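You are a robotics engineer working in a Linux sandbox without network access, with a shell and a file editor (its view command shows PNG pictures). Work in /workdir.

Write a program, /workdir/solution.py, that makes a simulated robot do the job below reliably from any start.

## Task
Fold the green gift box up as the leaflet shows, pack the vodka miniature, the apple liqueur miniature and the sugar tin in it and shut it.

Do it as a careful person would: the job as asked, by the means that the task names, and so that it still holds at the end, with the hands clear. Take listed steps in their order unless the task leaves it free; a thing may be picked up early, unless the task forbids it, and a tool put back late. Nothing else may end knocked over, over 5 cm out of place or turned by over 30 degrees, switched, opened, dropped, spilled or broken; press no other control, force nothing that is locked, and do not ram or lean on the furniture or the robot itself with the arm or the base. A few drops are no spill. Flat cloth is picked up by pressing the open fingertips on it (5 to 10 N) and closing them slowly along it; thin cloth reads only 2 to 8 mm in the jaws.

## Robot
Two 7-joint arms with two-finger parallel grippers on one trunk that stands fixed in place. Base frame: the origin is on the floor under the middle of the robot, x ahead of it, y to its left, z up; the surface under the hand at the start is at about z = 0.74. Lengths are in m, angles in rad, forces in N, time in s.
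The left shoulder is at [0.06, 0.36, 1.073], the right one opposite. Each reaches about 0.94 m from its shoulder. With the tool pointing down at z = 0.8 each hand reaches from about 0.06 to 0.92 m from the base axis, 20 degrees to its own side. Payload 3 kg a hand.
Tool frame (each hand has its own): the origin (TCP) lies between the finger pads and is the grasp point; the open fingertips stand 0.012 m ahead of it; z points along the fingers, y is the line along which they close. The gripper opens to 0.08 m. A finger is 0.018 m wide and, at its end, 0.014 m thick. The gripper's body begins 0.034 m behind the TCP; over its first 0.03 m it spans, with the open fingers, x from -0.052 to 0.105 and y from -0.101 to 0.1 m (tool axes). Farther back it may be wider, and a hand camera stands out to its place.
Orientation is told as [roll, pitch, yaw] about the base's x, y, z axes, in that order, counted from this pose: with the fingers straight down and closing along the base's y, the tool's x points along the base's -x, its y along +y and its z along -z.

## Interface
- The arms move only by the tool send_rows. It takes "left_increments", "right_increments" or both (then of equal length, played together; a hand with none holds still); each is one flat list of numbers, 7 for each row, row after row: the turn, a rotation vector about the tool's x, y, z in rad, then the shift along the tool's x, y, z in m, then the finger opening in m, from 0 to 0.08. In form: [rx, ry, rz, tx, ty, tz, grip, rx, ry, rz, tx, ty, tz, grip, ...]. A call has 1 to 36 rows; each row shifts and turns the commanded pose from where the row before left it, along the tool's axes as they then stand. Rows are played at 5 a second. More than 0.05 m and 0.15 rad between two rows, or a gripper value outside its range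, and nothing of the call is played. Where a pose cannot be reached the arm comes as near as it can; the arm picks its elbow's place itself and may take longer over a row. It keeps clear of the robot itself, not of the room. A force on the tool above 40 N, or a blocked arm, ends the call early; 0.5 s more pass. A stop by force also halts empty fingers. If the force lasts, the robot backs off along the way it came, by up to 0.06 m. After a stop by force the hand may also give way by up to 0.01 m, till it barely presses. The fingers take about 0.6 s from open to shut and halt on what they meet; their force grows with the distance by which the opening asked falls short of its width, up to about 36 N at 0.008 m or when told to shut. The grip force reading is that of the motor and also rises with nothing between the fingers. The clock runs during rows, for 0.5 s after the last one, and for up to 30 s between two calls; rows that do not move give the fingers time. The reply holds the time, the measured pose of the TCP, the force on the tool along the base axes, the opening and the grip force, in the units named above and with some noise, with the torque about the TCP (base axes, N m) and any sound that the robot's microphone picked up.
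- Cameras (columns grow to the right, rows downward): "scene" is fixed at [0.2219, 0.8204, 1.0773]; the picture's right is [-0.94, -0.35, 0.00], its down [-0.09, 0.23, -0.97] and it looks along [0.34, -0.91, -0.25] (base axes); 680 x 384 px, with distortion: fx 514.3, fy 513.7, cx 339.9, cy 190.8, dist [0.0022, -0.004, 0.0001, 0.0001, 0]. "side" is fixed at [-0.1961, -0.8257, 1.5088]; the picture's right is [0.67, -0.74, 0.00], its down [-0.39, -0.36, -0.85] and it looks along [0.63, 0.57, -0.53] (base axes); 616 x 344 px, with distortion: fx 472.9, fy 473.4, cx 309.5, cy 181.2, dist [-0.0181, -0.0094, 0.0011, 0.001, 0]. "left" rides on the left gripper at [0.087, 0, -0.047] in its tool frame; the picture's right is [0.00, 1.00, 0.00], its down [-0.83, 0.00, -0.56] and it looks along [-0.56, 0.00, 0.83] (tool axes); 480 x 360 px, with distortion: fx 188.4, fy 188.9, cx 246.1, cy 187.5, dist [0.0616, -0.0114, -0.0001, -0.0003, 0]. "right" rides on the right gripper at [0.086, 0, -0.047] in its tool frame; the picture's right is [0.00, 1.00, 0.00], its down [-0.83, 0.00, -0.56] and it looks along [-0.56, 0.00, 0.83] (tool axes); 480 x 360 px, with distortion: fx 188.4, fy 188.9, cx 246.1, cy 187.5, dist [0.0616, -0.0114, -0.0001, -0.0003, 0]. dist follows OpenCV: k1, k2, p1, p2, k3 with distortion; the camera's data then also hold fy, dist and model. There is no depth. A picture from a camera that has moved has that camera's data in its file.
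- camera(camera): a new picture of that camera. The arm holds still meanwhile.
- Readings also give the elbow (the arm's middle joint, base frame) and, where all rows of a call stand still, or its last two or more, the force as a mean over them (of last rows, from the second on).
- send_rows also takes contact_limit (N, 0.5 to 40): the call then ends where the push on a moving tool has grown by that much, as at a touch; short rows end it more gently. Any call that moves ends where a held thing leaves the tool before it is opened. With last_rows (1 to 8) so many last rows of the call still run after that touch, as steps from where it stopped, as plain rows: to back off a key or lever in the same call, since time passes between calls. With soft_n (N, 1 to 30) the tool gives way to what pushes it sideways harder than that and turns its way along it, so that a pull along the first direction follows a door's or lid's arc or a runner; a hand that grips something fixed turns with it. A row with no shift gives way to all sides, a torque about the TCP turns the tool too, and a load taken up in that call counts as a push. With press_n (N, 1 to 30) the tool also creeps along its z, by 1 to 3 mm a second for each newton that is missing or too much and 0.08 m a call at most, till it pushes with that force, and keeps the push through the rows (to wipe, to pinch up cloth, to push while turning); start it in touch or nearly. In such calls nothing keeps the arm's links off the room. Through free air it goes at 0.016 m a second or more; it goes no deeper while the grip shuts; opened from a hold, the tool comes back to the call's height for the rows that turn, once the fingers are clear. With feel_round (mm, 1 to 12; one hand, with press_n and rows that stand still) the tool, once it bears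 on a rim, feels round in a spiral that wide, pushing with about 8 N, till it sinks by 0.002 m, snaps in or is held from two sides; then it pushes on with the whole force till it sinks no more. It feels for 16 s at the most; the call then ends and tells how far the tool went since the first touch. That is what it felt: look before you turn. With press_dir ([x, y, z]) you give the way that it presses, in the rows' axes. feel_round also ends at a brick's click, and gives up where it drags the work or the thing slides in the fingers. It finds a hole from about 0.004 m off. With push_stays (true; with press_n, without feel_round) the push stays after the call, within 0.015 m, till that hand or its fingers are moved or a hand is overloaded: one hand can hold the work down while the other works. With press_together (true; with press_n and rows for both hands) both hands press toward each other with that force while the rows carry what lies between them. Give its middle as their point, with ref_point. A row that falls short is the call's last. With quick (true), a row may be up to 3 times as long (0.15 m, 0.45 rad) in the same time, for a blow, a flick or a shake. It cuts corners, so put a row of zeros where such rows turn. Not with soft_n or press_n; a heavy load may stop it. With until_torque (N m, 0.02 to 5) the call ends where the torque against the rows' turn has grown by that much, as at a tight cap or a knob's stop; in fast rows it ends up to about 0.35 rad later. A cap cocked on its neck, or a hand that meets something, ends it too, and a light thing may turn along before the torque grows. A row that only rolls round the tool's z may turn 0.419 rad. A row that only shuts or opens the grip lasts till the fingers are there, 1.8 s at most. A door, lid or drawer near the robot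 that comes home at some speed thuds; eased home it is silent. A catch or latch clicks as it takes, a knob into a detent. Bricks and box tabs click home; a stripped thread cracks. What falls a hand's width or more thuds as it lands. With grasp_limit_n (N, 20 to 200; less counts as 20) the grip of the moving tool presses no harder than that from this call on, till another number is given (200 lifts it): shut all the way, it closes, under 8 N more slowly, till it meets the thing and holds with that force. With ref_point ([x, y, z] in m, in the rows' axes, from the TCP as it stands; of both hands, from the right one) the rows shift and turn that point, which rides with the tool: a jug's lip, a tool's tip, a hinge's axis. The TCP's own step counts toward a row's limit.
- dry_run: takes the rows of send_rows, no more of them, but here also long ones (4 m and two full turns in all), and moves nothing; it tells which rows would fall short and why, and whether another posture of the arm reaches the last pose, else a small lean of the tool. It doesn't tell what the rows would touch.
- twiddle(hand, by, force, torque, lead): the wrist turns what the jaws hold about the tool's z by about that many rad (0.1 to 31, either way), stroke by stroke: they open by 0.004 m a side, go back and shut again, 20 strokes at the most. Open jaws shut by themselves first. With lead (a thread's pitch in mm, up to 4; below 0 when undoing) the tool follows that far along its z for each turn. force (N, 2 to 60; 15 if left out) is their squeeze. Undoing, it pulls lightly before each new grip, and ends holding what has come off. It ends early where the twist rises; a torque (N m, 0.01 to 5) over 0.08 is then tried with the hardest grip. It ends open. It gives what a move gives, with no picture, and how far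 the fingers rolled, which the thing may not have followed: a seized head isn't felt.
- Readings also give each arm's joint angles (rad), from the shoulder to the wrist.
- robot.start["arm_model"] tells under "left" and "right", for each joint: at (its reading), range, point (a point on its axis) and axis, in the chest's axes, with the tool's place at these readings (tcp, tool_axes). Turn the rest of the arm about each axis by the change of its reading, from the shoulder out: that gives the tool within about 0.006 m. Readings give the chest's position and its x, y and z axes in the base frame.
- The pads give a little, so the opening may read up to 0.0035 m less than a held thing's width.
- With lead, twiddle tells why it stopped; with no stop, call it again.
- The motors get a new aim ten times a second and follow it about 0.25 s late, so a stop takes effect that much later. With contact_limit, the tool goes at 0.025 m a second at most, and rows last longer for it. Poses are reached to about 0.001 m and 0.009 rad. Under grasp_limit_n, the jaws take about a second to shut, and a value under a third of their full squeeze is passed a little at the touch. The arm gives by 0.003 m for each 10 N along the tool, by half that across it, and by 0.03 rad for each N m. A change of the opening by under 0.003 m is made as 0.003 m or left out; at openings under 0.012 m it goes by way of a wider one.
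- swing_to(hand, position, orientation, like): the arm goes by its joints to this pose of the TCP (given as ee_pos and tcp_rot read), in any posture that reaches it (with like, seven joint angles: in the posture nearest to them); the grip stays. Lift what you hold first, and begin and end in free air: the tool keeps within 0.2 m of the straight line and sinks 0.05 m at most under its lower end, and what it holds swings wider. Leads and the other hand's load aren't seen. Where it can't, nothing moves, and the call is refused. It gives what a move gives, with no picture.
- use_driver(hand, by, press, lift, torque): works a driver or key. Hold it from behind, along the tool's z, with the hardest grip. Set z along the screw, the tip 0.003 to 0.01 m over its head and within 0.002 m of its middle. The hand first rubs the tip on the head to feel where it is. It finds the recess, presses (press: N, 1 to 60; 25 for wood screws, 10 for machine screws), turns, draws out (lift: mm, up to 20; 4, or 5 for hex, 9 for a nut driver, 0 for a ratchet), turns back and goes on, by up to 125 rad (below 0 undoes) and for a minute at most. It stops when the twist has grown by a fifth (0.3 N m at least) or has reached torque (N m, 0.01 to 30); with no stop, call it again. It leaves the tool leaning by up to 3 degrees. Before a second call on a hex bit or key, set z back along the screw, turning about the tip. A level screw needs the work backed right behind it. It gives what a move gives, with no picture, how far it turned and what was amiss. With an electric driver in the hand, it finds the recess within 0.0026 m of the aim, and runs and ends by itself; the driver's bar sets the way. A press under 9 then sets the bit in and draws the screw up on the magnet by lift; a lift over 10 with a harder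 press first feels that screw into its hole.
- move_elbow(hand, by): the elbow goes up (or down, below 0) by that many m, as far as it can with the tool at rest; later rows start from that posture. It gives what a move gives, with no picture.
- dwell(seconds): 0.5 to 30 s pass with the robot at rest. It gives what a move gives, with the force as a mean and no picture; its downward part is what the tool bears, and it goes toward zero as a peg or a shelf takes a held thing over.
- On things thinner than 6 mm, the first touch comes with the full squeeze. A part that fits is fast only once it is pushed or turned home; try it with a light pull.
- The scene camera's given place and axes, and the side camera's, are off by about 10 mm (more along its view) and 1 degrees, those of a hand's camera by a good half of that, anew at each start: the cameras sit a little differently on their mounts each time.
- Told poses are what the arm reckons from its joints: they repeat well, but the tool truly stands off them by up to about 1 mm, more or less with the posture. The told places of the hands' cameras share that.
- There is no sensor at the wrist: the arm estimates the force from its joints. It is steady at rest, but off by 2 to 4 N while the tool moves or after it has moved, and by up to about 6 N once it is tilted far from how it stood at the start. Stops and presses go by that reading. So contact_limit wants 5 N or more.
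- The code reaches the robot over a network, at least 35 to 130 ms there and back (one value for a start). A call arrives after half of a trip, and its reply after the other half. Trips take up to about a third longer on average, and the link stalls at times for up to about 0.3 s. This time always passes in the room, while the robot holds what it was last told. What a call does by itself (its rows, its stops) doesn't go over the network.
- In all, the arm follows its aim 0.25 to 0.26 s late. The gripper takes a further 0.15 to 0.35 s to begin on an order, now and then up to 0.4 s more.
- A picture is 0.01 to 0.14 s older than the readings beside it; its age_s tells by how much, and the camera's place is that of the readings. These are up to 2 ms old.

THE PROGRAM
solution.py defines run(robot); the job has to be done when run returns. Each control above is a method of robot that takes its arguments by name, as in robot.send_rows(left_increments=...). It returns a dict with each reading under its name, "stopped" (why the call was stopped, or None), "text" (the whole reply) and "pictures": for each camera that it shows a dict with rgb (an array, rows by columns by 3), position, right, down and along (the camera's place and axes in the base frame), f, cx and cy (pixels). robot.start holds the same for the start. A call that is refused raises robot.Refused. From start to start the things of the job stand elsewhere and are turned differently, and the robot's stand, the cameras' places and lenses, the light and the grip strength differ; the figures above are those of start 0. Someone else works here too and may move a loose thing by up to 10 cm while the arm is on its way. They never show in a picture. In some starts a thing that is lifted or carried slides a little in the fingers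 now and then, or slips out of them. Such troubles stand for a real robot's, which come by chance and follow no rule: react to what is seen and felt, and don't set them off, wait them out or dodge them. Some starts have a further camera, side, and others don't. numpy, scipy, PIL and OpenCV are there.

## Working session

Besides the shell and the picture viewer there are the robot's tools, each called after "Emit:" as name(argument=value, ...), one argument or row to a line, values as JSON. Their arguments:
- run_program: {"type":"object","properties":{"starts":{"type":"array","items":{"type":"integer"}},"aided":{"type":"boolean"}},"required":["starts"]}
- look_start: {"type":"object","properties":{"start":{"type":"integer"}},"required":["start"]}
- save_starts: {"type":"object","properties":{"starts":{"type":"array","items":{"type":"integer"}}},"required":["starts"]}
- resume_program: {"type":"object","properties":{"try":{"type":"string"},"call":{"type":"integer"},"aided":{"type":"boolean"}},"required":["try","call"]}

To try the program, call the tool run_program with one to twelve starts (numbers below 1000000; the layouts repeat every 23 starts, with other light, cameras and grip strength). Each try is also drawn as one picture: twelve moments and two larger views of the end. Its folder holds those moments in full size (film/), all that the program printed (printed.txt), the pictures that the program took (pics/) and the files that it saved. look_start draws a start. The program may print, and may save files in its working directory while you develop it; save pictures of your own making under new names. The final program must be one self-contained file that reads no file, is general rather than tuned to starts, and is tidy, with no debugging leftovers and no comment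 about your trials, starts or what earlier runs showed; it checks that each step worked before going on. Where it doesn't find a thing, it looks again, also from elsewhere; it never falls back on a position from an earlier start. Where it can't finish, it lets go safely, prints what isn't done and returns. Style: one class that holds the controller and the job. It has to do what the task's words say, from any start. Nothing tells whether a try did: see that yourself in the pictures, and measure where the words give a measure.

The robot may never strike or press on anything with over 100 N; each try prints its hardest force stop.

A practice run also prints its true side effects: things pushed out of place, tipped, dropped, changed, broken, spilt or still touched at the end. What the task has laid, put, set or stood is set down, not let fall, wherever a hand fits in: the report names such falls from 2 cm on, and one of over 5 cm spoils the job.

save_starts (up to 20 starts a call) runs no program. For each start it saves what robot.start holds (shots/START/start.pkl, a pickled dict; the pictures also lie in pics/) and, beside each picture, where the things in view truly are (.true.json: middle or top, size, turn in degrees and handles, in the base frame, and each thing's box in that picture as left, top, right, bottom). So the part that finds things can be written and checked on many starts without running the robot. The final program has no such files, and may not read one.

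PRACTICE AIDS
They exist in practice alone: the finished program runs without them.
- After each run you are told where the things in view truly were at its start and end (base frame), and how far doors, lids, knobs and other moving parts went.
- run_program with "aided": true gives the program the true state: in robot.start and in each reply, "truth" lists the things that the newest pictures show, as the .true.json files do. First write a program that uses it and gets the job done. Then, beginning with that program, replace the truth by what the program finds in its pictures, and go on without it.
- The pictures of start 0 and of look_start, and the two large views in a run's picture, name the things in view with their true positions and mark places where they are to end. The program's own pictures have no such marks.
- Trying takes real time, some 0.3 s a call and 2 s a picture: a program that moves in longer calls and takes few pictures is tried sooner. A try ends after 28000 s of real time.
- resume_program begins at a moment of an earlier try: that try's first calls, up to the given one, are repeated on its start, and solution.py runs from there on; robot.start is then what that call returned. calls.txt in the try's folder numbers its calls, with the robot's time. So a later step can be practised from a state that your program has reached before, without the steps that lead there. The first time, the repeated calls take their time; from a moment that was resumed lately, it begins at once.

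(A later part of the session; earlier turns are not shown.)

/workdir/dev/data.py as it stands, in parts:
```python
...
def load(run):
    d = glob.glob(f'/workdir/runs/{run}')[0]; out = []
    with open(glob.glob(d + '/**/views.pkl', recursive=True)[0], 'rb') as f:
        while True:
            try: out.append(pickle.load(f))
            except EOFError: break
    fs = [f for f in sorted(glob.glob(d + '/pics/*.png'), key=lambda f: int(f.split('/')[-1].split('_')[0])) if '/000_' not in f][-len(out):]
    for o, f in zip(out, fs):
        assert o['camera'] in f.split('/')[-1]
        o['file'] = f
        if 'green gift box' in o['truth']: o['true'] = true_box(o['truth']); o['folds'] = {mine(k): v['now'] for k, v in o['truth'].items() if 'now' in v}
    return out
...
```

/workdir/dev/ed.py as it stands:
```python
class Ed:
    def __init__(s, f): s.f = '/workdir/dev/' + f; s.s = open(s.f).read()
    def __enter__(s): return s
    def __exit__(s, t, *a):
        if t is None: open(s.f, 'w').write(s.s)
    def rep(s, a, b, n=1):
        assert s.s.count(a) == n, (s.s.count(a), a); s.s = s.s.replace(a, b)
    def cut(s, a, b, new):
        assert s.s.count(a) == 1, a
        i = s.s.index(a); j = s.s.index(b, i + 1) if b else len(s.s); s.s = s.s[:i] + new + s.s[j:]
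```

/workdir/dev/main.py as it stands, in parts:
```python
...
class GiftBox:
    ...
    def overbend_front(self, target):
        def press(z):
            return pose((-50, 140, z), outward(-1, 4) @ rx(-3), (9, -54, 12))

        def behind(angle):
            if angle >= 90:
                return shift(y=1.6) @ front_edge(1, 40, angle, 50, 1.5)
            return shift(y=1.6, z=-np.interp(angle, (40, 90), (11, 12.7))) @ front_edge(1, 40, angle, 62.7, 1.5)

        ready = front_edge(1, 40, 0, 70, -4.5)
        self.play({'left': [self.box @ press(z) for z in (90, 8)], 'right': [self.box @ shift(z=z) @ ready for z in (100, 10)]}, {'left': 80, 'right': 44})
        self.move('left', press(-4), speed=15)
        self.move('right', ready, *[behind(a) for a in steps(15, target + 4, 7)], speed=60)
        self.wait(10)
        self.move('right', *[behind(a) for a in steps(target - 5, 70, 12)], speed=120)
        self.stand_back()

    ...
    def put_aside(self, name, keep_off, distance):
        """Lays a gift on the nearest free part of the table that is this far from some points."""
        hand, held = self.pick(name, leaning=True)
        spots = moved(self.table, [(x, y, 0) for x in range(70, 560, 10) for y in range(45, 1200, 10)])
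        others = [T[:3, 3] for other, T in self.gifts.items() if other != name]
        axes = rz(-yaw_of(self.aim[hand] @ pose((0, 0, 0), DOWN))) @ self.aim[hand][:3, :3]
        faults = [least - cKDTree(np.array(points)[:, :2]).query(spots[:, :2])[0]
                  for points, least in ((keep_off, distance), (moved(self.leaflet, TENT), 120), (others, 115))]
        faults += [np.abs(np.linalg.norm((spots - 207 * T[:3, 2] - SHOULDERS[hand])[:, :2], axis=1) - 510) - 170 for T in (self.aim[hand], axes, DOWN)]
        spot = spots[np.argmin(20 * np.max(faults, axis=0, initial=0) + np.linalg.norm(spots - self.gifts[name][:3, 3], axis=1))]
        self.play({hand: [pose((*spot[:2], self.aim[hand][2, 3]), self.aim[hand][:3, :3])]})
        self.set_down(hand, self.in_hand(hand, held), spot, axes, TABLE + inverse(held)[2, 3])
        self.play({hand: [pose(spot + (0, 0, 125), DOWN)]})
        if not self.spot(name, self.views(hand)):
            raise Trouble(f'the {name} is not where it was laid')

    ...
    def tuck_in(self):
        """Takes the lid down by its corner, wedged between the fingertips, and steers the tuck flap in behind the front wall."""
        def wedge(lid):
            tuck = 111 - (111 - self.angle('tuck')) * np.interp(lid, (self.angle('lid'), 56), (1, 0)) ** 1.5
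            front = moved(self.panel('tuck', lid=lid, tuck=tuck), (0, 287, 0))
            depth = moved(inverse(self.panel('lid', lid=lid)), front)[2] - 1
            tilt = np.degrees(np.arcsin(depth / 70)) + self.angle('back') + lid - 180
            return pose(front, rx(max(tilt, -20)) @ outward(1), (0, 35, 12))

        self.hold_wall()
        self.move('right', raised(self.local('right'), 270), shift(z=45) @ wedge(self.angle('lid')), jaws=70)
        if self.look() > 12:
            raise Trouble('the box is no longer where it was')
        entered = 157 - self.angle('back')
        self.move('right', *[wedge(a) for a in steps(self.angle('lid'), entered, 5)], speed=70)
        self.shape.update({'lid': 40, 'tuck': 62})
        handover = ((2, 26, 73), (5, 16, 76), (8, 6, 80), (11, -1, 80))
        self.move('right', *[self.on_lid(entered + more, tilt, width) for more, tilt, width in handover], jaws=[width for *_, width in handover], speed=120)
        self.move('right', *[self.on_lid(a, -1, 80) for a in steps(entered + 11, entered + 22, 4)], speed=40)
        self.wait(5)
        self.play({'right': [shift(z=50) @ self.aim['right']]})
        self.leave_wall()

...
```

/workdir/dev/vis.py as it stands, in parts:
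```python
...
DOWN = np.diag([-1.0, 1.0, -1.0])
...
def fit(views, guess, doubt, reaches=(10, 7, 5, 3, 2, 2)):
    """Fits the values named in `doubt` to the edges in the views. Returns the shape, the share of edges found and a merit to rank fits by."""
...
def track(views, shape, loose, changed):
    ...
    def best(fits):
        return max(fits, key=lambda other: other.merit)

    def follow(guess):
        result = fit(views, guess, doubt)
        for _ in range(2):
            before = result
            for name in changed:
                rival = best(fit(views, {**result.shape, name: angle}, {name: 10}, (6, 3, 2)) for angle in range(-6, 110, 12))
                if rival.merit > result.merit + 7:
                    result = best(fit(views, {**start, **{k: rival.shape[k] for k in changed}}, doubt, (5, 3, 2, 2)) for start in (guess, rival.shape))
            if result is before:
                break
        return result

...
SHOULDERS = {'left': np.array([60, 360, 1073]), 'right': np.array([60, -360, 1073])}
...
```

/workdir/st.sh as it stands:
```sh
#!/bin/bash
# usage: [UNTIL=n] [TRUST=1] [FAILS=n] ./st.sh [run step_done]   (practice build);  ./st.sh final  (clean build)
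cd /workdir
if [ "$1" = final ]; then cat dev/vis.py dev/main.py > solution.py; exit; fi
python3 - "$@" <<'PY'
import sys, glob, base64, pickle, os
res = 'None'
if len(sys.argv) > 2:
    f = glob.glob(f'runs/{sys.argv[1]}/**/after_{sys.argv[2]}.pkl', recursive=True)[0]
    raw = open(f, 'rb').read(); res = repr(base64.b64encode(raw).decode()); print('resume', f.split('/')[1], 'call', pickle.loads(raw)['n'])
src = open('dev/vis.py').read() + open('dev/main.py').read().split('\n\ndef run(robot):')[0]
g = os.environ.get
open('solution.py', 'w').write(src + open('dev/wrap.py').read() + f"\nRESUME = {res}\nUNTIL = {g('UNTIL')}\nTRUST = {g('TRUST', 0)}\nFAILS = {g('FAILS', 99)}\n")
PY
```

```bash
cd /workdir/dev && python3 - <<'EOF'
from ed import Ed
with Ed('vis.py') as e:
    e.rep("""                    result = best(fit(views, {**start, **{k: rival.shape[k] for k in changed}}, doubt, (5, 3, 2, 2)) for start in (guess, rival.shape))
""","""                    angles = {k: rival.shape[k] for k in changed}
                    result = best(fit(views, {**start, **angles}, doubt, (5, 3, 2, 2)) for start in (guess, rival.shape))
""")
with Ed('main.py') as e:
    e.rep("""ready for z in (100, 10)]}, {'left': 80, 'right': 44})""","""ready for z in (100, 10)]},
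                  {'left': 80, 'right': 44})""")
    e.rep("""        faults += [np.abs(np.linalg.norm((spots - 207 * T[:3, 2] - SHOULDERS[hand])[:, :2], axis=1) - 510) - 170 for T in (self.aim[hand], axes, DOWN)]
""","""        wrists = [spots - 207 * T[:3, 2] - SHOULDERS[hand] for T in (self.aim[hand], axes, DOWN)]
        faults += [np.abs(np.hypot(*wrist.T[:2]) - 510) - 170 for wrist in wrists]
""")
    e.rep("""in handover], jaws=[width for *_, width in handover], speed=120)""","""in handover],
                  jaws=[width for *_, width in handover], speed=120)""")
EOF
cd ..; ./st.sh final; python3 dev/dry.py 3 | cut -c1-60; sed -n 1,12p dev/lookeval.py | cut -c1-200; timeout 300 python3 dev/lookeval.py '075_start108' | tail -3 | cut -c1-600; cp solution.py dev/solution_085.py; cp dev/main.py dev/main_v8.py; cp dev/vis.py dev/vis_v8.py
```

```text
The box is folded, packed and shut.
3 calls 343 t 689 [462.  68. -87.]    dev1 l [ -64  -30 -189
"""python3 dev/lookeval.py 'glob' ... : redo calibration and all looks offline; error statistics against the truth"""
import sys, os; os.environ['OMP_NUM_THREADS']=os.environ['OPENBLAS_NUM_THREADS']='1'; sys.path.insert(0,'/workdir/dev')
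from data import *
import vis, multiprocessing as mp, collections
cv2.setNumThreads(1)
def one(run):
    O=load(run); cal=[view(o) for o in O if o['by'].startswith('survey') and 'seek' not in o['by']][:10]
    s=calibrate(cal, search_box(cal[:4],{})).shape; mount={k:v for k,v in s.items() if k not in PLACE}; out=[]
    for a,b in zip(O,O[1:]):
        if b['n']==a['n']+1 and (a['camera'],b['camera'])==HANDS and b['by'].endswith('look') and 'true' in b:
            r=track([view(a),view(b)],{**b['shape'],**mount},b['loose']+[k for k in b['changed'] if k not in b['loose']],b['changed'])
            t=shape_of(b); fresh={mine(k) for k,v in b['truth'].items() if v['at']>=b['n']-1}
bias per run 108:[-0.2  0. ]
46 looks rms [0.57, 0.41, 0.17] max [2.  0.8 0.5] share mean 0.82 min 0.59
back ear+ n1 +4.8~0.0 max5; back ear- n3 -0.1~0.2 max0; back+ n1 -0.4~0.0 max0; back- n1 +0.1~0.0 max0; front ear+ n2 +1.3~0.1 max1; front ear- n5 +0.0~0.3 max0; front+ n1 +0.1~0.0 max0; inner- n2 -0.9~4.4 max5; lid+ n2 -0.2~0.3 max0; lid- n4 -1.0~0.5 max2; top- n4 +3.1~2.2 max6; tuck+ n2 -1.7~1.4 max3; tuck- n1 -0.5~0.0 max0; wall- n3 -1.0~0.7 max2; wing+ n2 -4.5~0.0 max4; wing- n2 -0.1~0.2 max0;
```

Emit:
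run_program(
  starts=[220,221,222,241,242,224],
)

```text
start 220: the program ran to its end; ended at 907 s after 435 calls; force stops 0; side effects: none; picture: runs/085_start220/film.png
truly, at the start (base frame, m): green gift box middle [0.52, 0.038, 0.741], turned -85.0 degrees; vodka miniature middle [0.398, -0.221, 0.75], turned 159.0 degrees; green gift box inside top [0.524, 0.039, 0.743], turned -85.0 degrees; apple liqueur miniature middle [0.674, -0.24, 0.75], turned 70.0 degrees; sugar tin middle [0.62, 0.308, 0.749], turned 48.0 degrees; green gift box left outer wall middle [0.508, 0.173, 0.741], turned to 0.0 degrees (shut 90.0, open 0.0); green gift box left wall top middle [0.504, 0.207, 0.741], turned to 0.0 degrees (shut 90.0, open 0.0); green gift box left inner wall middle [0.501, 0.241, 0.741], turned to 0.0 degrees (shut 90.0, open 0.0); green gift box left back ear middle [0.6, 0.174, 0.741], turned to 0.0 degrees (shut 90.0, open 0.0); green gift box right inner wall middle [0.539, -0.165, 0.741], turned to 0.0 degrees (shut 90.0, open 0.0); green gift box left front ear middle [0.417, 0.157, 0.741], turned to -0.0 degrees (shut 90.0, open 0.0); green gift box right wall top middle [0.536, -0.131, 0.741], turned to 0.0 degrees (shut 90.0, open 0.0); green gift box right back ear middle [0.623, -0.08, 0.741], turned to 0.0 degrees (shut 90.0, open 0.0); green gift box back wall middle [0.613, 0.047, 0.741], turned to -0.0 degrees (shut 90.0, open 0.0); green gift box right outer wall middle [0.533, -0.096, 0.741], turned to 0.0 degrees (shut 90.0, open 0.0); green gift box left lid wing middle [0.694, 0.17, 0.741], turned to 0.0 degrees (shut 90.0, open 0.0)
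truly, at the end (base frame, m): green gift box middle [0.538, 0.036, 0.741], turned -81.0 degrees; vodka miniature middle [0.529, 0.085, 0.753], turned 100.0 degrees; green gift box inside top [0.542, 0.037, 0.743], turned -81.0 degrees; apple liqueur miniature middle [0.546, -0.012, 0.753], turned 98.0 degrees; sugar tin middle [0.538, 0.036, 0.752], turned 57.0 degrees; green gift box left wall top middle [0.523, 0.135, 0.805], turned to 88.4 degrees (shut 90.0, open 0.0); green gift box left outer wall middle [0.522, 0.139, 0.773], turned to 89.6 degrees (shut 90.0, open 0.0); green gift box left lid wing middle [0.524, 0.127, 0.779], turned to 90.5 degrees (shut 90.0, open 0.0); green gift box left inner wall middle [0.523, 0.132, 0.774], turned to 90.9 degrees (shut 90.0, open 0.0); green gift box left front ear middle [0.489, 0.13, 0.772], turned to 89.5 degrees (shut 90.0, open 0.0); green gift box left back ear middle [0.556, 0.14, 0.771], turned to 89.6 degrees (shut 90.0, open 0.0); green gift box lid middle [0.538, 0.036, 0.802], turned to 91.1 degrees (shut 90.0, open 0.0); green gift box right wall top middle [0.553, -0.063, 0.805], turned to 88.7 degrees (shut 90.0, open 0.0); green gift box tuck flap middle [0.479, 0.028, 0.772], turned to 88.5 degrees (shut 90.0, open 0.0); green gift box front wall middle [0.476, 0.027, 0.773], turned to 89.3 degrees (shut 90.0, open 0.0); green gift box back wall middle [0.598, 0.046, 0.773], turned to 91.1 degrees (shut 90.0, open 0.0)
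truly, parts that move: green gift box left outer wall turns from 90 (shut) to 0 (open) degrees: 0 at the start, -7.3 to 90.4 on the way, 89.6 at the end; green gift box left wall top turns from 90 (shut) to 0 (open) degrees: 0 at the start, -1.7 to 98.7 on the way, 88.4 at the end; green gift box left inner wall turns from 90 (shut) to 0 (open) degrees: 0 at the start, -1.1 to 114.2 on the way, 90.9 at the end; green gift box left back ear turns from 90 (shut) to 0 (open) degrees: 0 at the start, 0 to 147.1 on the way, 89.6 at the end; green gift box right inner wall turns from 90 (shut) to 0 (open) degrees: 0 at the start, -1.1 to 115.5 on the way, 90.7 at the end; green gift box left front ear turns from 90 (shut) to 0 (open) degrees: -0 at the start, -28.3 to 144.7 on the way, 89.5 at the end; green gift box right wall top turns from 90 (shut) to 0 (open) degrees: 0 at the start, -1.6 to 99.2 on the way, 88.7 at the end; green gift box right back ear turns from 90 (shut) to 0 (open) degrees: 0 at the start, 0 to 146.8 on the way, 89.5 at the end
Could not pack the vodka miniature: the vodka miniature is not between the fingers
The box is folded, packed and shut.

start 221: the program ran to its end; ended at 892 s after 419 calls; force stops 0; side effects: none; picture: runs/085_start221/film.png
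truly, at the start (base frame, m): green gift box middle [0.471, -0.009, 0.741], turned -106.0 degrees; vodka miniature middle [0.424, -0.32, 0.75], turned -60.0 degrees; green gift box inside top [0.475, -0.01, 0.743], turned -106.0 degrees; apple liqueur miniature middle [0.605, -0.276, 0.75], turned 131.0 degrees; sugar tin middle [0.47, 0.304, 0.749], turned -93.0 degrees; green gift box right inner wall middle [0.414, -0.204, 0.741], turned to 0.0 degrees (shut 90.0, open 0.0); green gift box right wall top middle [0.423, -0.171, 0.741], turned to 0.0 degrees (shut 90.0, open 0.0); green gift box right back ear middle [0.523, -0.157, 0.741], turned to 0.0 degrees (shut 90.0, open 0.0); green gift box right outer wall middle [0.433, -0.138, 0.741], turned to 0.0 degrees (shut 90.0, open 0.0); green gift box right lid wing middle [0.617, -0.172, 0.741], turned to 0.0 degrees (shut 90.0, open 0.0); green gift box right front ear middle [0.347, -0.105, 0.741], turned to -0.0 degrees (shut 90.0, open 0.0); green gift box left inner wall middle [0.529, 0.187, 0.741], turned to 0.0 degrees (shut 90.0, open 0.0); green gift box left wall top middle [0.52, 0.154, 0.741], turned to 0.0 degrees (shut 90.0, open 0.0); green gift box left back ear middle [0.596, 0.088, 0.741], turned to 0.0 degrees (shut 90.0, open 0.0); green gift box left outer wall middle [0.51, 0.121, 0.741], turned to 0.0 degrees (shut 90.0, open 0.0); green gift box back wall middle [0.561, -0.035, 0.741], turned to -0.0 degrees (shut 90.0, open 0.0)
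truly, at the end (base frame, m): green gift box middle [0.469, 0.008, 0.741], turned -89.0 degrees; vodka miniature middle [0.467, 0.058, 0.753], turned -90.0 degrees; green gift box inside top [0.473, 0.008, 0.743], turned -89.0 degrees; apple liqueur miniature middle [0.469, -0.04, 0.753], turned 90.0 degrees; sugar tin middle [0.468, 0.007, 0.752], turned -92.0 degrees; green gift box left wall top middle [0.467, 0.108, 0.804], turned to 91.2 degrees (shut 90.0, open 0.0); green gift box left outer wall middle [0.467, 0.111, 0.773], turned to 89.6 degrees (shut 90.0, open 0.0); green gift box left lid wing middle [0.468, 0.1, 0.779], turned to 90.4 degrees (shut 90.0, open 0.0); green gift box left front ear middle [0.433, 0.107, 0.772], turned to 89.5 degrees (shut 90.0, open 0.0); green gift box left inner wall middle [0.467, 0.104, 0.773], turned to 88.1 degrees (shut 90.0, open 0.0); green gift box left back ear middle [0.5, 0.109, 0.771], turned to 89.6 degrees (shut 90.0, open 0.0); green gift box right wall top middle [0.471, -0.092, 0.805], turned to 88.8 degrees (shut 90.0, open 0.0); green gift box lid middle [0.469, 0.008, 0.802], turned to 91.1 degrees (shut 90.0, open 0.0); green gift box tuck flap middle [0.41, 0.007, 0.772], turned to 88.5 degrees (shut 90.0, open 0.0); green gift box front wall middle [0.407, 0.007, 0.773], turned to 89.3 degrees (shut 90.0, open 0.0); green gift box back wall middle [0.53, 0.009, 0.773], turned to 91.1 degrees (shut 90.0, open 0.0)
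truly, parts that move: green gift box right inner wall turns from 90 (shut) to 0 (open) degrees: 0 at the start, -1.1 to 118.1 on the way, 90.5 at the end; green gift box right wall top turns from 90 (shut) to 0 (open) degrees: 0 at the start, -1.6 to 98.9 on the way, 88.8 at the end; green gift box right back ear turns from 90 (shut) to 0 (open) degrees: 0 at the start, 0 to 146.3 on the way, 89.5 at the end; green gift box right outer wall turns from 90 (shut) to 0 (open) degrees: 0 at the start, -7 to 90.4 on the way, 89.6 at the end; green gift box right lid wing turns from 90 (shut) to 0 (open) degrees: 0 at the start, 0 to 152.2 on the way, 89.9 at the end; green gift box right front ear turns from 90 (shut) to 0 (open) degrees: -0 at the start, -30.6 to 147.2 on the way, 89.5 at the end; green gift box left inner wall turns from 90 (shut) to 0 (open) degrees: 0 at the start, -1.1 to 119.6 on the way, 88.1 at the end; green gift box left wall top turns from 90 (shut) to 0 (open) degrees: 0 at the start, -1.6 to 99.2 on the way, 91.2 at the end
The box is folded, packed and shut.

start 222: the program ran to its end; ended at 882 s after 422 calls; force stops 0; side effects: none; picture: runs/085_start222/film.png
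truly, at the start (base frame, m): green gift box middle [0.491, 0.072, 0.741], turned -87.0 degrees; vodka miniature middle [0.456, -0.221, 0.75], turned -141.0 degrees; green gift box inside top [0.495, 0.072, 0.743], turned -87.0 degrees; apple liqueur miniature middle [0.648, -0.145, 0.75], turned 180.0 degrees; sugar tin middle [0.75, 0.375, 0.749], turned 60.0 degrees; green gift box right inner wall middle [0.503, -0.132, 0.741], turned to 0.0 degrees (shut 90.0, open 0.0); green gift box right wall top middle [0.501, -0.098, 0.741], turned to 0.0 degrees (shut 90.0, open 0.0); green gift box right outer wall middle [0.499, -0.063, 0.741], turned to 0.0 degrees (shut 90.0, open 0.0); green gift box left inner wall middle [0.478, 0.275, 0.741], turned to 0.0 degrees (shut 90.0, open 0.0); green gift box left wall top middle [0.481, 0.241, 0.741], turned to 0.0 degrees (shut 90.0, open 0.0); green gift box right back ear middle [0.59, -0.05, 0.741], turned to 0.0 degrees (shut 90.0, open 0.0); green gift box left back ear middle [0.575, 0.204, 0.741], turned to 0.0 degrees (shut 90.0, open 0.0); green gift box left outer wall middle [0.483, 0.206, 0.741], turned to 0.0 degrees (shut 90.0, open 0.0); green gift box right front ear middle [0.407, -0.061, 0.741], turned to -0.0 degrees (shut 90.0, open 0.0); green gift box left lid wing middle [0.669, 0.198, 0.741], turned to 0.0 degrees (shut 90.0, open 0.0); green gift box left front ear middle [0.392, 0.193, 0.741], turned to -0.0 degrees (shut 90.0, open 0.0)
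truly, at the end (base frame, m): green gift box middle [0.48, 0.104, 0.741], turned -89.0 degrees; vodka miniature middle [0.48, 0.155, 0.753], turned -88.0 degrees; green gift box inside top [0.484, 0.104, 0.743], turned -89.0 degrees; apple liqueur miniature middle [0.482, 0.056, 0.753], turned 91.0 degrees; sugar tin middle [0.48, 0.103, 0.752], turned 61.0 degrees; green gift box left wall top middle [0.479, 0.205, 0.805], turned to 88.7 degrees (shut 90.0, open 0.0); green gift box left outer wall middle [0.479, 0.208, 0.773], turned to 89.6 degrees (shut 90.0, open 0.0); green gift box left lid wing middle [0.479, 0.197, 0.779], turned to 89.3 degrees (shut 90.0, open 0.0); green gift box left inner wall middle [0.479, 0.201, 0.774], turned to 90.7 degrees (shut 90.0, open 0.0); green gift box left front ear middle [0.444, 0.204, 0.772], turned to 89.5 degrees (shut 90.0, open 0.0); green gift box left back ear middle [0.512, 0.205, 0.771], turned to 89.6 degrees (shut 90.0, open 0.0); green gift box lid middle [0.48, 0.104, 0.802], turned to 91.0 degrees (shut 90.0, open 0.0); green gift box right wall top middle [0.482, 0.004, 0.805], turned to 88.4 degrees (shut 90.0, open 0.0); green gift box tuck flap middle [0.421, 0.103, 0.772], turned to 88.6 degrees (shut 90.0, open 0.0); green gift box front wall middle [0.418, 0.103, 0.773], turned to 89.2 degrees (shut 90.0, open 0.0); green gift box back wall middle [0.541, 0.105, 0.773], turned to 91.2 degrees (shut 90.0, open 0.0)
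truly, parts that move: green gift box right inner wall turns from 90 (shut) to 0 (open) degrees: 0 at the start, -1.1 to 116.1 on the way, 91 at the end; green gift box right wall top turns from 90 (shut) to 0 (open) degrees: 0 at the start, -1.6 to 99.1 on the way, 88.4 at the end; green gift box right outer wall turns from 90 (shut) to 0 (open) degrees: 0 at the start, -7.3 to 90.4 on the way, 89.6 at the end; green gift box left inner wall turns from 90 (shut) to 0 (open) degrees: 0 at the start, -1 to 115.2 on the way, 90.7 at the end; green gift box left wall top turns from 90 (shut) to 0 (open) degrees: 0 at the start, -1.6 to 99.1 on the way, 88.7 at the end; green gift box right back ear turns from 90 (shut) to 0 (open) degrees: 0 at the start, 0 to 144.9 on the way, 89.5 at the end; green gift box left back ear turns from 90 (shut) to 0 (open) degrees: 0 at the start, 0 to 145.7 on the way, 89.6 at the end; green gift box left outer wall turns from 90 (shut) to 0 (open) degrees: 0 at the start, -6.9 to 90.4 on the way, 89.6 at the end
The box is folded, packed and shut.

start 241: the program ran to its end; ended at 915 s after 425 calls; force stops 0; side effects: none; picture: runs/085_start241/film.png
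truly, at the start (base frame, m): green gift box middle [0.403, 0.173, 0.741], turned -111.0 degrees; vodka miniature middle [0.317, -0.129, 0.75], turned -10.0 degrees; green gift box inside top [0.406, 0.172, 0.743], turned -111.0 degrees; apple liqueur miniature middle [0.438, -0.104, 0.75], turned -62.0 degrees; sugar tin middle [0.524, 0.457, 0.749], turned 175.0 degrees; green gift box left inner wall middle [0.476, 0.364, 0.741], turned to 0.0 degrees (shut 90.0, open 0.0); green gift box left wall top middle [0.464, 0.332, 0.741], turned to 0.0 degrees (shut 90.0, open 0.0); green gift box right lid wing middle [0.534, -0.001, 0.741], turned to 0.0 degrees (shut 90.0, open 0.0); green gift box left front ear middle [0.363, 0.325, 0.741], turned to -0.0 degrees (shut 90.0, open 0.0); green gift box right back ear middle [0.442, 0.021, 0.741], turned to 0.0 degrees (shut 90.0, open 0.0); green gift box left outer wall middle [0.451, 0.299, 0.741], turned to 0.0 degrees (shut 90.0, open 0.0); green gift box right inner wall middle [0.329, -0.017, 0.741], turned to 0.0 degrees (shut 90.0, open 0.0); green gift box right wall top middle [0.341, 0.015, 0.741], turned to 0.0 degrees (shut 90.0, open 0.0); green gift box right outer wall middle [0.354, 0.047, 0.741], turned to 0.0 degrees (shut 90.0, open 0.0); green gift box left back ear middle [0.534, 0.259, 0.741], turned to 0.0 degrees (shut 90.0, open 0.0); green gift box lid middle [0.575, 0.107, 0.741], turned to -0.0 degrees (shut 90.0, open 0.0)
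truly, at the end (base frame, m): green gift box middle [0.401, 0.201, 0.741], turned -91.0 degrees; vodka miniature middle [0.401, 0.253, 0.753], turned -91.0 degrees; green gift box inside top [0.405, 0.201, 0.743], turned -91.0 degrees; apple liqueur miniature middle [0.4, 0.153, 0.753], turned -92.0 degrees; sugar tin middle [0.402, 0.199, 0.752], turned 173.0 degrees; green gift box left wall top middle [0.404, 0.301, 0.804], turned to 91.4 degrees (shut 90.0, open 0.0); green gift box left outer wall middle [0.404, 0.305, 0.773], turned to 89.6 degrees (shut 90.0, open 0.0); green gift box left lid wing middle [0.404, 0.294, 0.779], turned to 89.1 degrees (shut 90.0, open 0.0); green gift box left front ear middle [0.369, 0.302, 0.772], turned to 89.5 degrees (shut 90.0, open 0.0); green gift box left inner wall middle [0.404, 0.298, 0.773], turned to 87.9 degrees (shut 90.0, open 0.0); green gift box left back ear middle [0.437, 0.301, 0.771], turned to 89.6 degrees (shut 90.0, open 0.0); green gift box lid middle [0.402, 0.201, 0.802], turned to 91.0 degrees (shut 90.0, open 0.0); green gift box right wall top middle [0.399, 0.101, 0.805], turned to 88.2 degrees (shut 90.0, open 0.0); green gift box tuck flap middle [0.343, 0.203, 0.772], turned to 88.6 degrees (shut 90.0, open 0.0); green gift box front wall middle [0.34, 0.203, 0.773], turned to 89.2 degrees (shut 90.0, open 0.0); green gift box back wall middle [0.462, 0.2, 0.773], turned to 91.2 degrees (shut 90.0, open 0.0)
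truly, parts that move: green gift box left inner wall turns from 90 (shut) to 0 (open) degrees: 0 at the start, -1.1 to 114.3 on the way, 87.9 at the end; green gift box left wall top turns from 90 (shut) to 0 (open) degrees: 0 at the start, -1.7 to 99.3 on the way, 91.4 at the end; green gift box right lid wing turns from 90 (shut) to 0 (open) degrees: 0 at the start, 0 to 151.4 on the way, 89.3 at the end; green gift box left front ear turns from 90 (shut) to 0 (open) degrees: -0 at the start, -30.7 to 144.6 on the way, 89.5 at the end; green gift box right back ear turns from 90 (shut) to 0 (open) degrees: 0 at the start, 0 to 147.2 on the way, 89.5 at the end; green gift box left outer wall turns from 90 (shut) to 0 (open) degrees: 0 at the start, -6.9 to 90.4 on the way, 89.6 at the end; green gift box right inner wall turns from 90 (shut) to 0 (open) degrees: 0 at the start, -1 to 119.2 on the way, 91.1 at the end; green gift box right wall top turns from 90 (shut) to 0 (open) degrees: 0 at the start, -1.6 to 99.5 on the way, 88.2 at the end
The box is folded, packed and shut.

start 242: the program ran to its end; ended at 914 s after 422 calls; force stops 0; side effects: none; picture: runs/085_start242/film.png
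truly, at the start (base frame, m): green gift box middle [0.398, -0.053, 0.741], turned -109.0 degrees; vodka miniature middle [0.39, -0.343, 0.75], turned 102.0 degrees; green gift box inside top [0.401, -0.054, 0.743], turned -109.0 degrees; apple liqueur miniature middle [0.567, -0.289, 0.75], turned -26.0 degrees; sugar tin middle [0.634, 0.282, 0.749], turned -133.0 degrees; green gift box right lid wing middle [0.536, -0.222, 0.741], turned to 0.0 degrees (shut 90.0, open 0.0); green gift box right back ear middle [0.443, -0.203, 0.741], turned to 0.0 degrees (shut 90.0, open 0.0); green gift box left outer wall middle [0.441, 0.075, 0.741], turned to 0.0 degrees (shut 90.0, open 0.0); green gift box left front ear middle [0.352, 0.097, 0.741], turned to -0.0 degrees (shut 90.0, open 0.0); green gift box left wall top middle [0.453, 0.108, 0.741], turned to 0.0 degrees (shut 90.0, open 0.0); green gift box left inner wall middle [0.464, 0.14, 0.741], turned to 0.0 degrees (shut 90.0, open 0.0); green gift box left back ear middle [0.526, 0.038, 0.741], turned to 0.0 degrees (shut 90.0, open 0.0); green gift box right inner wall middle [0.332, -0.246, 0.741], turned to 0.0 degrees (shut 90.0, open 0.0); green gift box front wall middle [0.31, -0.023, 0.741], turned to 0.0 degrees (shut 90.0, open 0.0); green gift box right wall top middle [0.343, -0.214, 0.741], turned to 0.0 degrees (shut 90.0, open 0.0); green gift box right outer wall middle [0.354, -0.181, 0.741], turned to 0.0 degrees (shut 90.0, open 0.0)
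truly, at the end (base frame, m): green gift box middle [0.465, 0.026, 0.741], turned -90.0 degrees; vodka miniature middle [0.467, 0.078, 0.753], turned 91.0 degrees; green gift box inside top [0.469, 0.026, 0.743], turned -90.0 degrees; apple liqueur miniature middle [0.465, -0.021, 0.753], turned -88.0 degrees; sugar tin middle [0.463, 0.026, 0.752], turned -133.0 degrees; green gift box left wall top middle [0.464, 0.126, 0.805], turned to 89.0 degrees (shut 90.0, open 0.0); green gift box left outer wall middle [0.464, 0.13, 0.773], turned to 89.6 degrees (shut 90.0, open 0.0); green gift box left lid wing middle [0.465, 0.119, 0.779], turned to 89.4 degrees (shut 90.0, open 0.0); green gift box left front ear middle [0.43, 0.126, 0.772], turned to 89.5 degrees (shut 90.0, open 0.0); green gift box left inner wall middle [0.464, 0.123, 0.774], turned to 90.3 degrees (shut 90.0, open 0.0); green gift box left back ear middle [0.498, 0.127, 0.771], turned to 89.6 degrees (shut 90.0, open 0.0); green gift box right wall top middle [0.465, -0.074, 0.805], turned to 88.9 degrees (shut 90.0, open 0.0); green gift box lid middle [0.465, 0.026, 0.802], turned to 91.1 degrees (shut 90.0, open 0.0); green gift box tuck flap middle [0.406, 0.026, 0.772], turned to 88.5 degrees (shut 90.0, open 0.0); green gift box front wall middle [0.403, 0.026, 0.773], turned to 89.3 degrees (shut 90.0, open 0.0); green gift box back wall middle [0.526, 0.027, 0.773], turned to 91.1 degrees (shut 90.0, open 0.0)
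truly, parts that move: green gift box right lid wing turns from 90 (shut) to 0 (open) degrees: 0 at the start, 0 to 151.9 on the way, 89.7 at the end; green gift box right back ear turns from 90 (shut) to 0 (open) degrees: 0 at the start, 0 to 146.8 on the way, 89.5 at the end; green gift box left outer wall turns from 90 (shut) to 0 (open) degrees: 0 at the start, -7.4 to 90.4 on the way, 89.6 at the end; green gift box left front ear turns from 90 (shut) to 0 (open) degrees: -0 at the start, -27.8 to 145.7 on the way, 89.5 at the end; green gift box left wall top turns from 90 (shut) to 0 (open) degrees: 0 at the start, -1.5 to 98.9 on the way, 89 at the end; green gift box left inner wall turns from 90 (shut) to 0 (open) degrees: 0 at the start, -1 to 112.9 on the way, 90.3 at the end; green gift box left back ear turns from 90 (shut) to 0 (open) degrees: 0 at the start, 0 to 146.4 on the way, 89.6 at the end; green gift box right inner wall turns from 90 (shut) to 0 (open) degrees: 0 at the start, -1.1 to 111.4 on the way, 90.4 at the end
The box is folded, packed and shut.

start 224: the program ran to its end; ended at 895 s after 429 calls; force stops 0; side effects: none; picture: runs/085_start224/film.png
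truly, at the start (base frame, m): green gift box middle [0.382, 0.106, 0.741], turned -65.0 degrees; vodka miniature middle [0.371, -0.211, 0.75], turned -124.0 degrees; green gift box inside top [0.386, 0.107, 0.743], turned -65.0 degrees; apple liqueur miniature middle [0.575, -0.121, 0.75], turned -34.0 degrees; sugar tin middle [0.7, 0.385, 0.749], turned 151.0 degrees; green gift box right inner wall middle [0.47, -0.079, 0.741], turned to 0.0 degrees (shut 90.0, open 0.0); green gift box right wall top middle [0.455, -0.048, 0.741], turned to 0.0 degrees (shut 90.0, open 0.0); green gift box right outer wall middle [0.44, -0.016, 0.741], turned to 0.0 degrees (shut 90.0, open 0.0); green gift box right front ear middle [0.354, -0.049, 0.741], turned to -0.0 degrees (shut 90.0, open 0.0); green gift box right back ear middle [0.52, 0.03, 0.741], turned to 0.0 degrees (shut 90.0, open 0.0); green gift box left lid wing middle [0.5, 0.289, 0.741], turned to 0.0 degrees (shut 90.0, open 0.0); green gift box right lid wing middle [0.599, 0.081, 0.741], turned to 0.0 degrees (shut 90.0, open 0.0); green gift box tuck flap middle [0.628, 0.222, 0.741], turned to -0.0 degrees (shut 90.0, open 0.0); green gift box lid middle [0.549, 0.185, 0.741], turned to -0.0 degrees (shut 90.0, open 0.0); green gift box left back ear middle [0.41, 0.26, 0.741], turned to 0.0 degrees (shut 90.0, open 0.0); green gift box front wall middle [0.298, 0.066, 0.741], turned to 0.0 degrees (shut 90.0, open 0.0)
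truly, at the end (base frame, m): green gift box middle [0.42, 0.118, 0.741], turned -90.0 degrees; vodka miniature middle [0.421, 0.17, 0.753], turned -90.0 degrees; green gift box inside top [0.424, 0.118, 0.743], turned -90.0 degrees; apple liqueur miniature middle [0.42, 0.071, 0.753], turned -90.0 degrees; sugar tin middle [0.419, 0.117, 0.752], turned 169.0 degrees; green gift box left wall top middle [0.419, 0.218, 0.805], turned to 89.8 degrees (shut 90.0, open 0.0); green gift box left outer wall middle [0.419, 0.222, 0.773], turned to 89.6 degrees (shut 90.0, open 0.0); green gift box left lid wing middle [0.419, 0.211, 0.779], turned to 89.1 degrees (shut 90.0, open 0.0); green gift box left front ear middle [0.385, 0.218, 0.772], turned to 89.5 degrees (shut 90.0, open 0.0); green gift box left inner wall middle [0.419, 0.215, 0.774], turned to 89.6 degrees (shut 90.0, open 0.0); green gift box left back ear middle [0.453, 0.219, 0.771], turned to 89.6 degrees (shut 90.0, open 0.0); green gift box right wall top middle [0.421, 0.018, 0.805], turned to 89.3 degrees (shut 90.0, open 0.0); green gift box lid middle [0.42, 0.118, 0.802], turned to 91.1 degrees (shut 90.0, open 0.0); green gift box tuck flap middle [0.361, 0.118, 0.772], turned to 88.5 degrees (shut 90.0, open 0.0); green gift box front wall middle [0.358, 0.118, 0.773], turned to 89.2 degrees (shut 90.0, open 0.0); green gift box back wall middle [0.481, 0.119, 0.773], turned to 91.1 degrees (shut 90.0, open 0.0)
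truly, parts that move: green gift box right inner wall turns from 90 (shut) to 0 (open) degrees: 0 at the start, -1 to 110.2 on the way, 90 at the end; green gift box right wall top turns from 90 (shut) to 0 (open) degrees: 0 at the start, -1.6 to 99.3 on the way, 89.3 at the end; green gift box right outer wall turns from 90 (shut) to 0 (open) degrees: 0 at the start, -7.2 to 90.4 on the way, 89.6 at the end; green gift box right front ear turns from 90 (shut) to 0 (open) degrees: -0 at the start, -29 to 145.8 on the way, 89.5 at the end; green gift box right back ear turns from 90 (shut) to 0 (open) degrees: 0 at the start, 0 to 146.7 on the way, 89.5 at the end; green gift box left lid wing turns from 90 (shut) to 0 (open) degrees: 0 at the start, 0 to 150.5 on the way, 89.1 at the end; green gift box right lid wing turns from 90 (shut) to 0 (open) degrees: 0 at the start, 0 to 152.7 on the way, 90.1 at the end; green gift box tuck flap turns from 90 (shut) to 0 (open) degrees: -0 at the start, -0.8 to 111.1 on the way, 88.5 at the end
The box is folded, packed and shut.
```

```bash
cd /workdir; head -3 runs/085_start220/calls.txt | cut -c1-200; python3 - <<'EOF'
import re
L=open('/workdir/runs/085_start220/calls.txt').read().split('\n')
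k=0
for l in L:
    if 'camera' in l:
        k+=1
        if 66<=k<=92: print(k,re.sub(r'\s+',' ',l)[:50],end=' | ')
EOF
ls runs/085_start220/pics | sed -n '70,95p' | tr '\n' ' '
```

```text
1 1.8 s send_rows
2 6.0 s swing_to
3 8.0 s send_rows
66 245 526.5 s camera | 67 246 527.2 s camera | 68 247 527.2 s camera | 69 251 535.7 s camera | 70 253 538.8 s camera | 71 258 550.6 s camera | 72 259 550.7 s camera | 73 260 550.9 s camera | 74 266 562.7 s camera | 75 270 571.4 s camera | 76 271 571.5 s camera | 77 272 572.1 s camera | 78 273 572.2 s camera | 79 277 579.9 s camera | 80 279 582.8 s camera | 81 284 593.0 s camera | 82 285 593.1 s camera | 83 286 593.5 s camera | 84 292 605.0 s camera | 85 296 613.0 s camera | 86 297 613.1 s camera | 87 298 613.4 s camera | 88 299 613.4 s camera | 89 303 621.6 s camera | 90 305 624.3 s camera | 91 310 633.9 s camera | 92 311 634.0 s camera | 118_left.png 119_right.json 119_right.png 123_left.json 123_left.png 124_right.json 124_right.png 127_left.json 127_left.png 128_right.json 128_right.png 137_left.json 137_left.png 138_right.json 138_right.png 144_left.json 144_left.png 145_right.json 145_right.png 155_left.json 155_left.png 156_right.json 156_right.png 159_left.json 159_left.png 160_right.json 
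```

View /workdir/runs/085_start220/film.png

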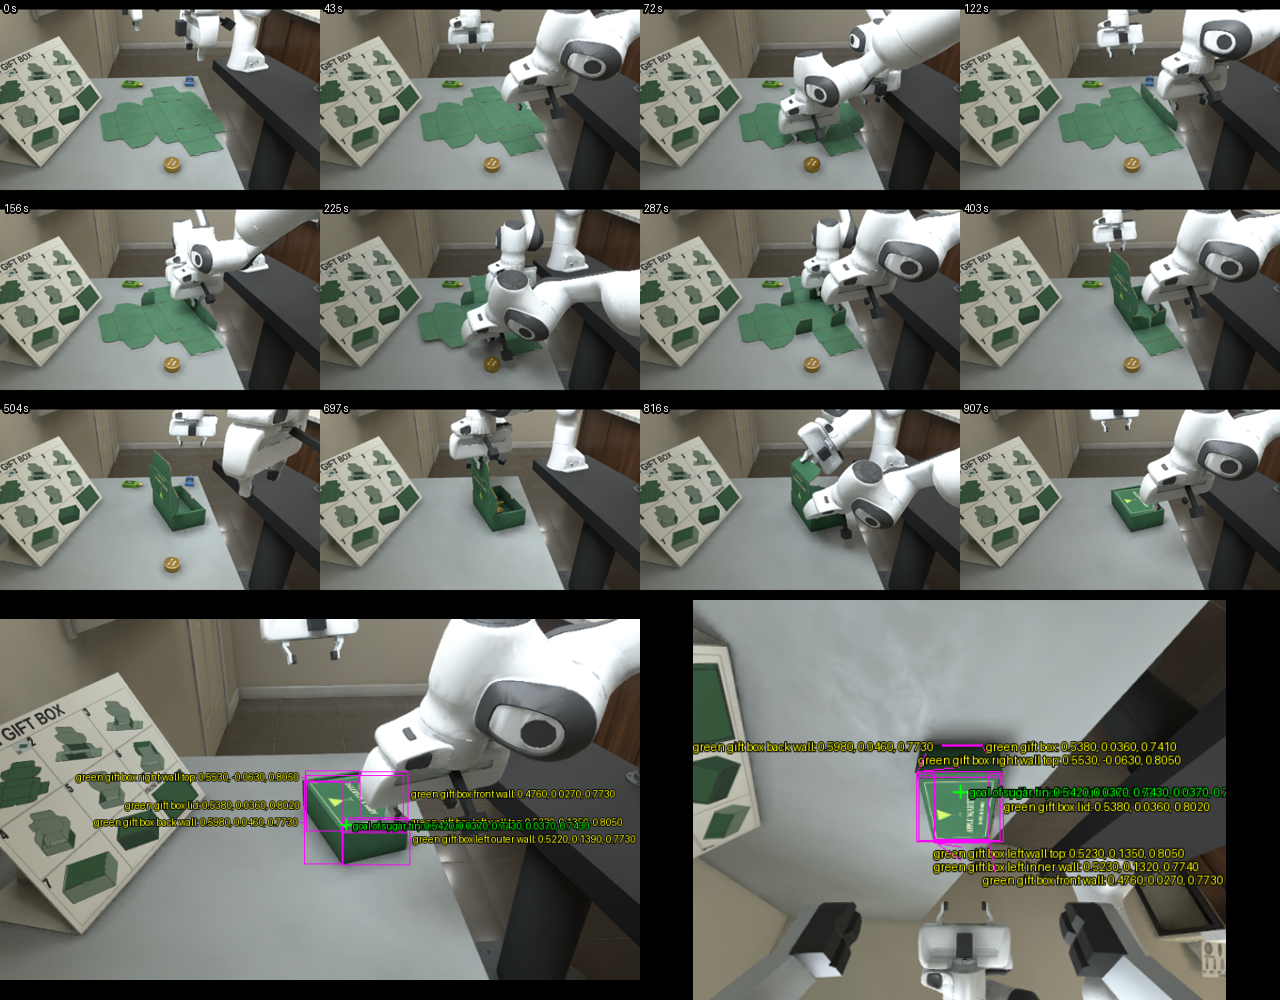

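```bash
cd /workdir && sed -n '226,253p' runs/085_start220/calls.txt | tr '\n' '|'; python3 - <<'EOF'
import cv2,glob,numpy as np
fs=[f for f in sorted(glob.glob('/workdir/runs/085_start220/pics/*right.png')) if 226<=int(f.split('/')[-1][:3])<=253]
ims=[]
for f in fs[:8]:
    im=cv2.resize(cv2.imread(f),(320,240)); cv2.putText(im,f.split('/')[-1],(3,14),0,0.5,(0,0,255),1); ims.append(im)
while len(ims)%4: ims.append(ims[0]*0)
cv2.imwrite('/workdir/v/m.png',np.vstack([np.hstack(ims[i:i+4]) for i in range(0,len(ims),4)]))
EOF
```

```text
226 495.2 s camera|227 496.0 s camera|228 496.1 s camera|229 499.1 s swing_to|230 501.1 s swing_to|231 503.9 s send_rows|232 503.9 s camera|233 506.9 s send_rows|234 507.0 s camera|235 509.7 s send_rows|236 511.1 s send_rows|237 512.1 s send_rows|238 513.5 s send_rows|239 516.3 s send_rows|240 519.1 s send_rows|241 521.5 s swing_to|242 524.5 s swing_to|243 526.4 s send_rows|244 526.4 s camera|245 526.5 s camera|246 527.2 s camera|247 527.2 s camera|248 530.4 s swing_to|249 532.9 s swing_to|250 535.7 s send_rows|251 535.7 s camera|252 538.7 s send_rows|253 538.8 s camera|
```

View /workdir/v/m.png

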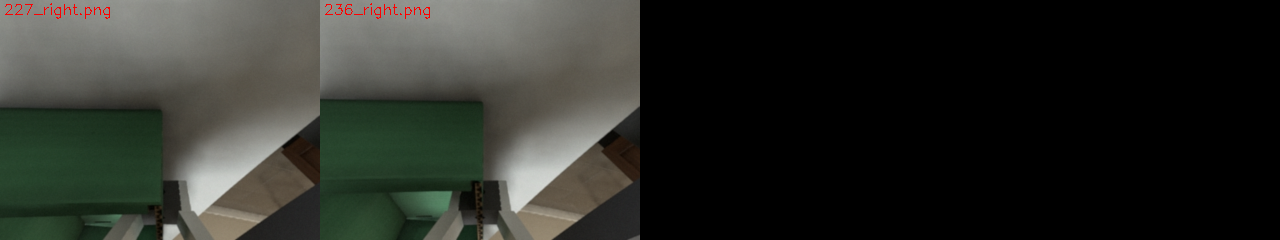

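```bash
cd /workdir && cat > dev/pc.py <<'EOF'
"""python3 dev/pc.py RUN call call ... : the pictures of these calls"""
import cv2,glob,sys,numpy as np
d=glob.glob('/workdir/runs/'+sys.argv[1])[0]
ns=[int(l.split()[0]) for l in open(d+'/calls.txt') if 'camera' in l]
fs=[f for f in sorted(glob.glob(d+'/pics/*.png'),key=lambda f:int(f.split('/')[-1].split('_')[0])) if '/000_' not in f]
m=dict(zip(ns[::-1],fs[::-1])); ims=[]
for n in map(int,sys.argv[2:]):
    im=cv2.resize(cv2.imread(m[n]),(320,240)); cv2.putText(im,f'{n} '+m[n].split('_')[-1],(3,14),0,0.5,(0,0,255),1); ims.append(im)
while len(ims)%4 and len(ims)>4: ims.append(ims[0]*0)
cv2.imwrite('/workdir/v/m.png',np.vstack([np.hstack(ims[i:i+4]) for i in range(0,len(ims),4)]))
EOF
python3 dev/pc.py 085_start220 232 234 251 253
```

```text
(no output)
```

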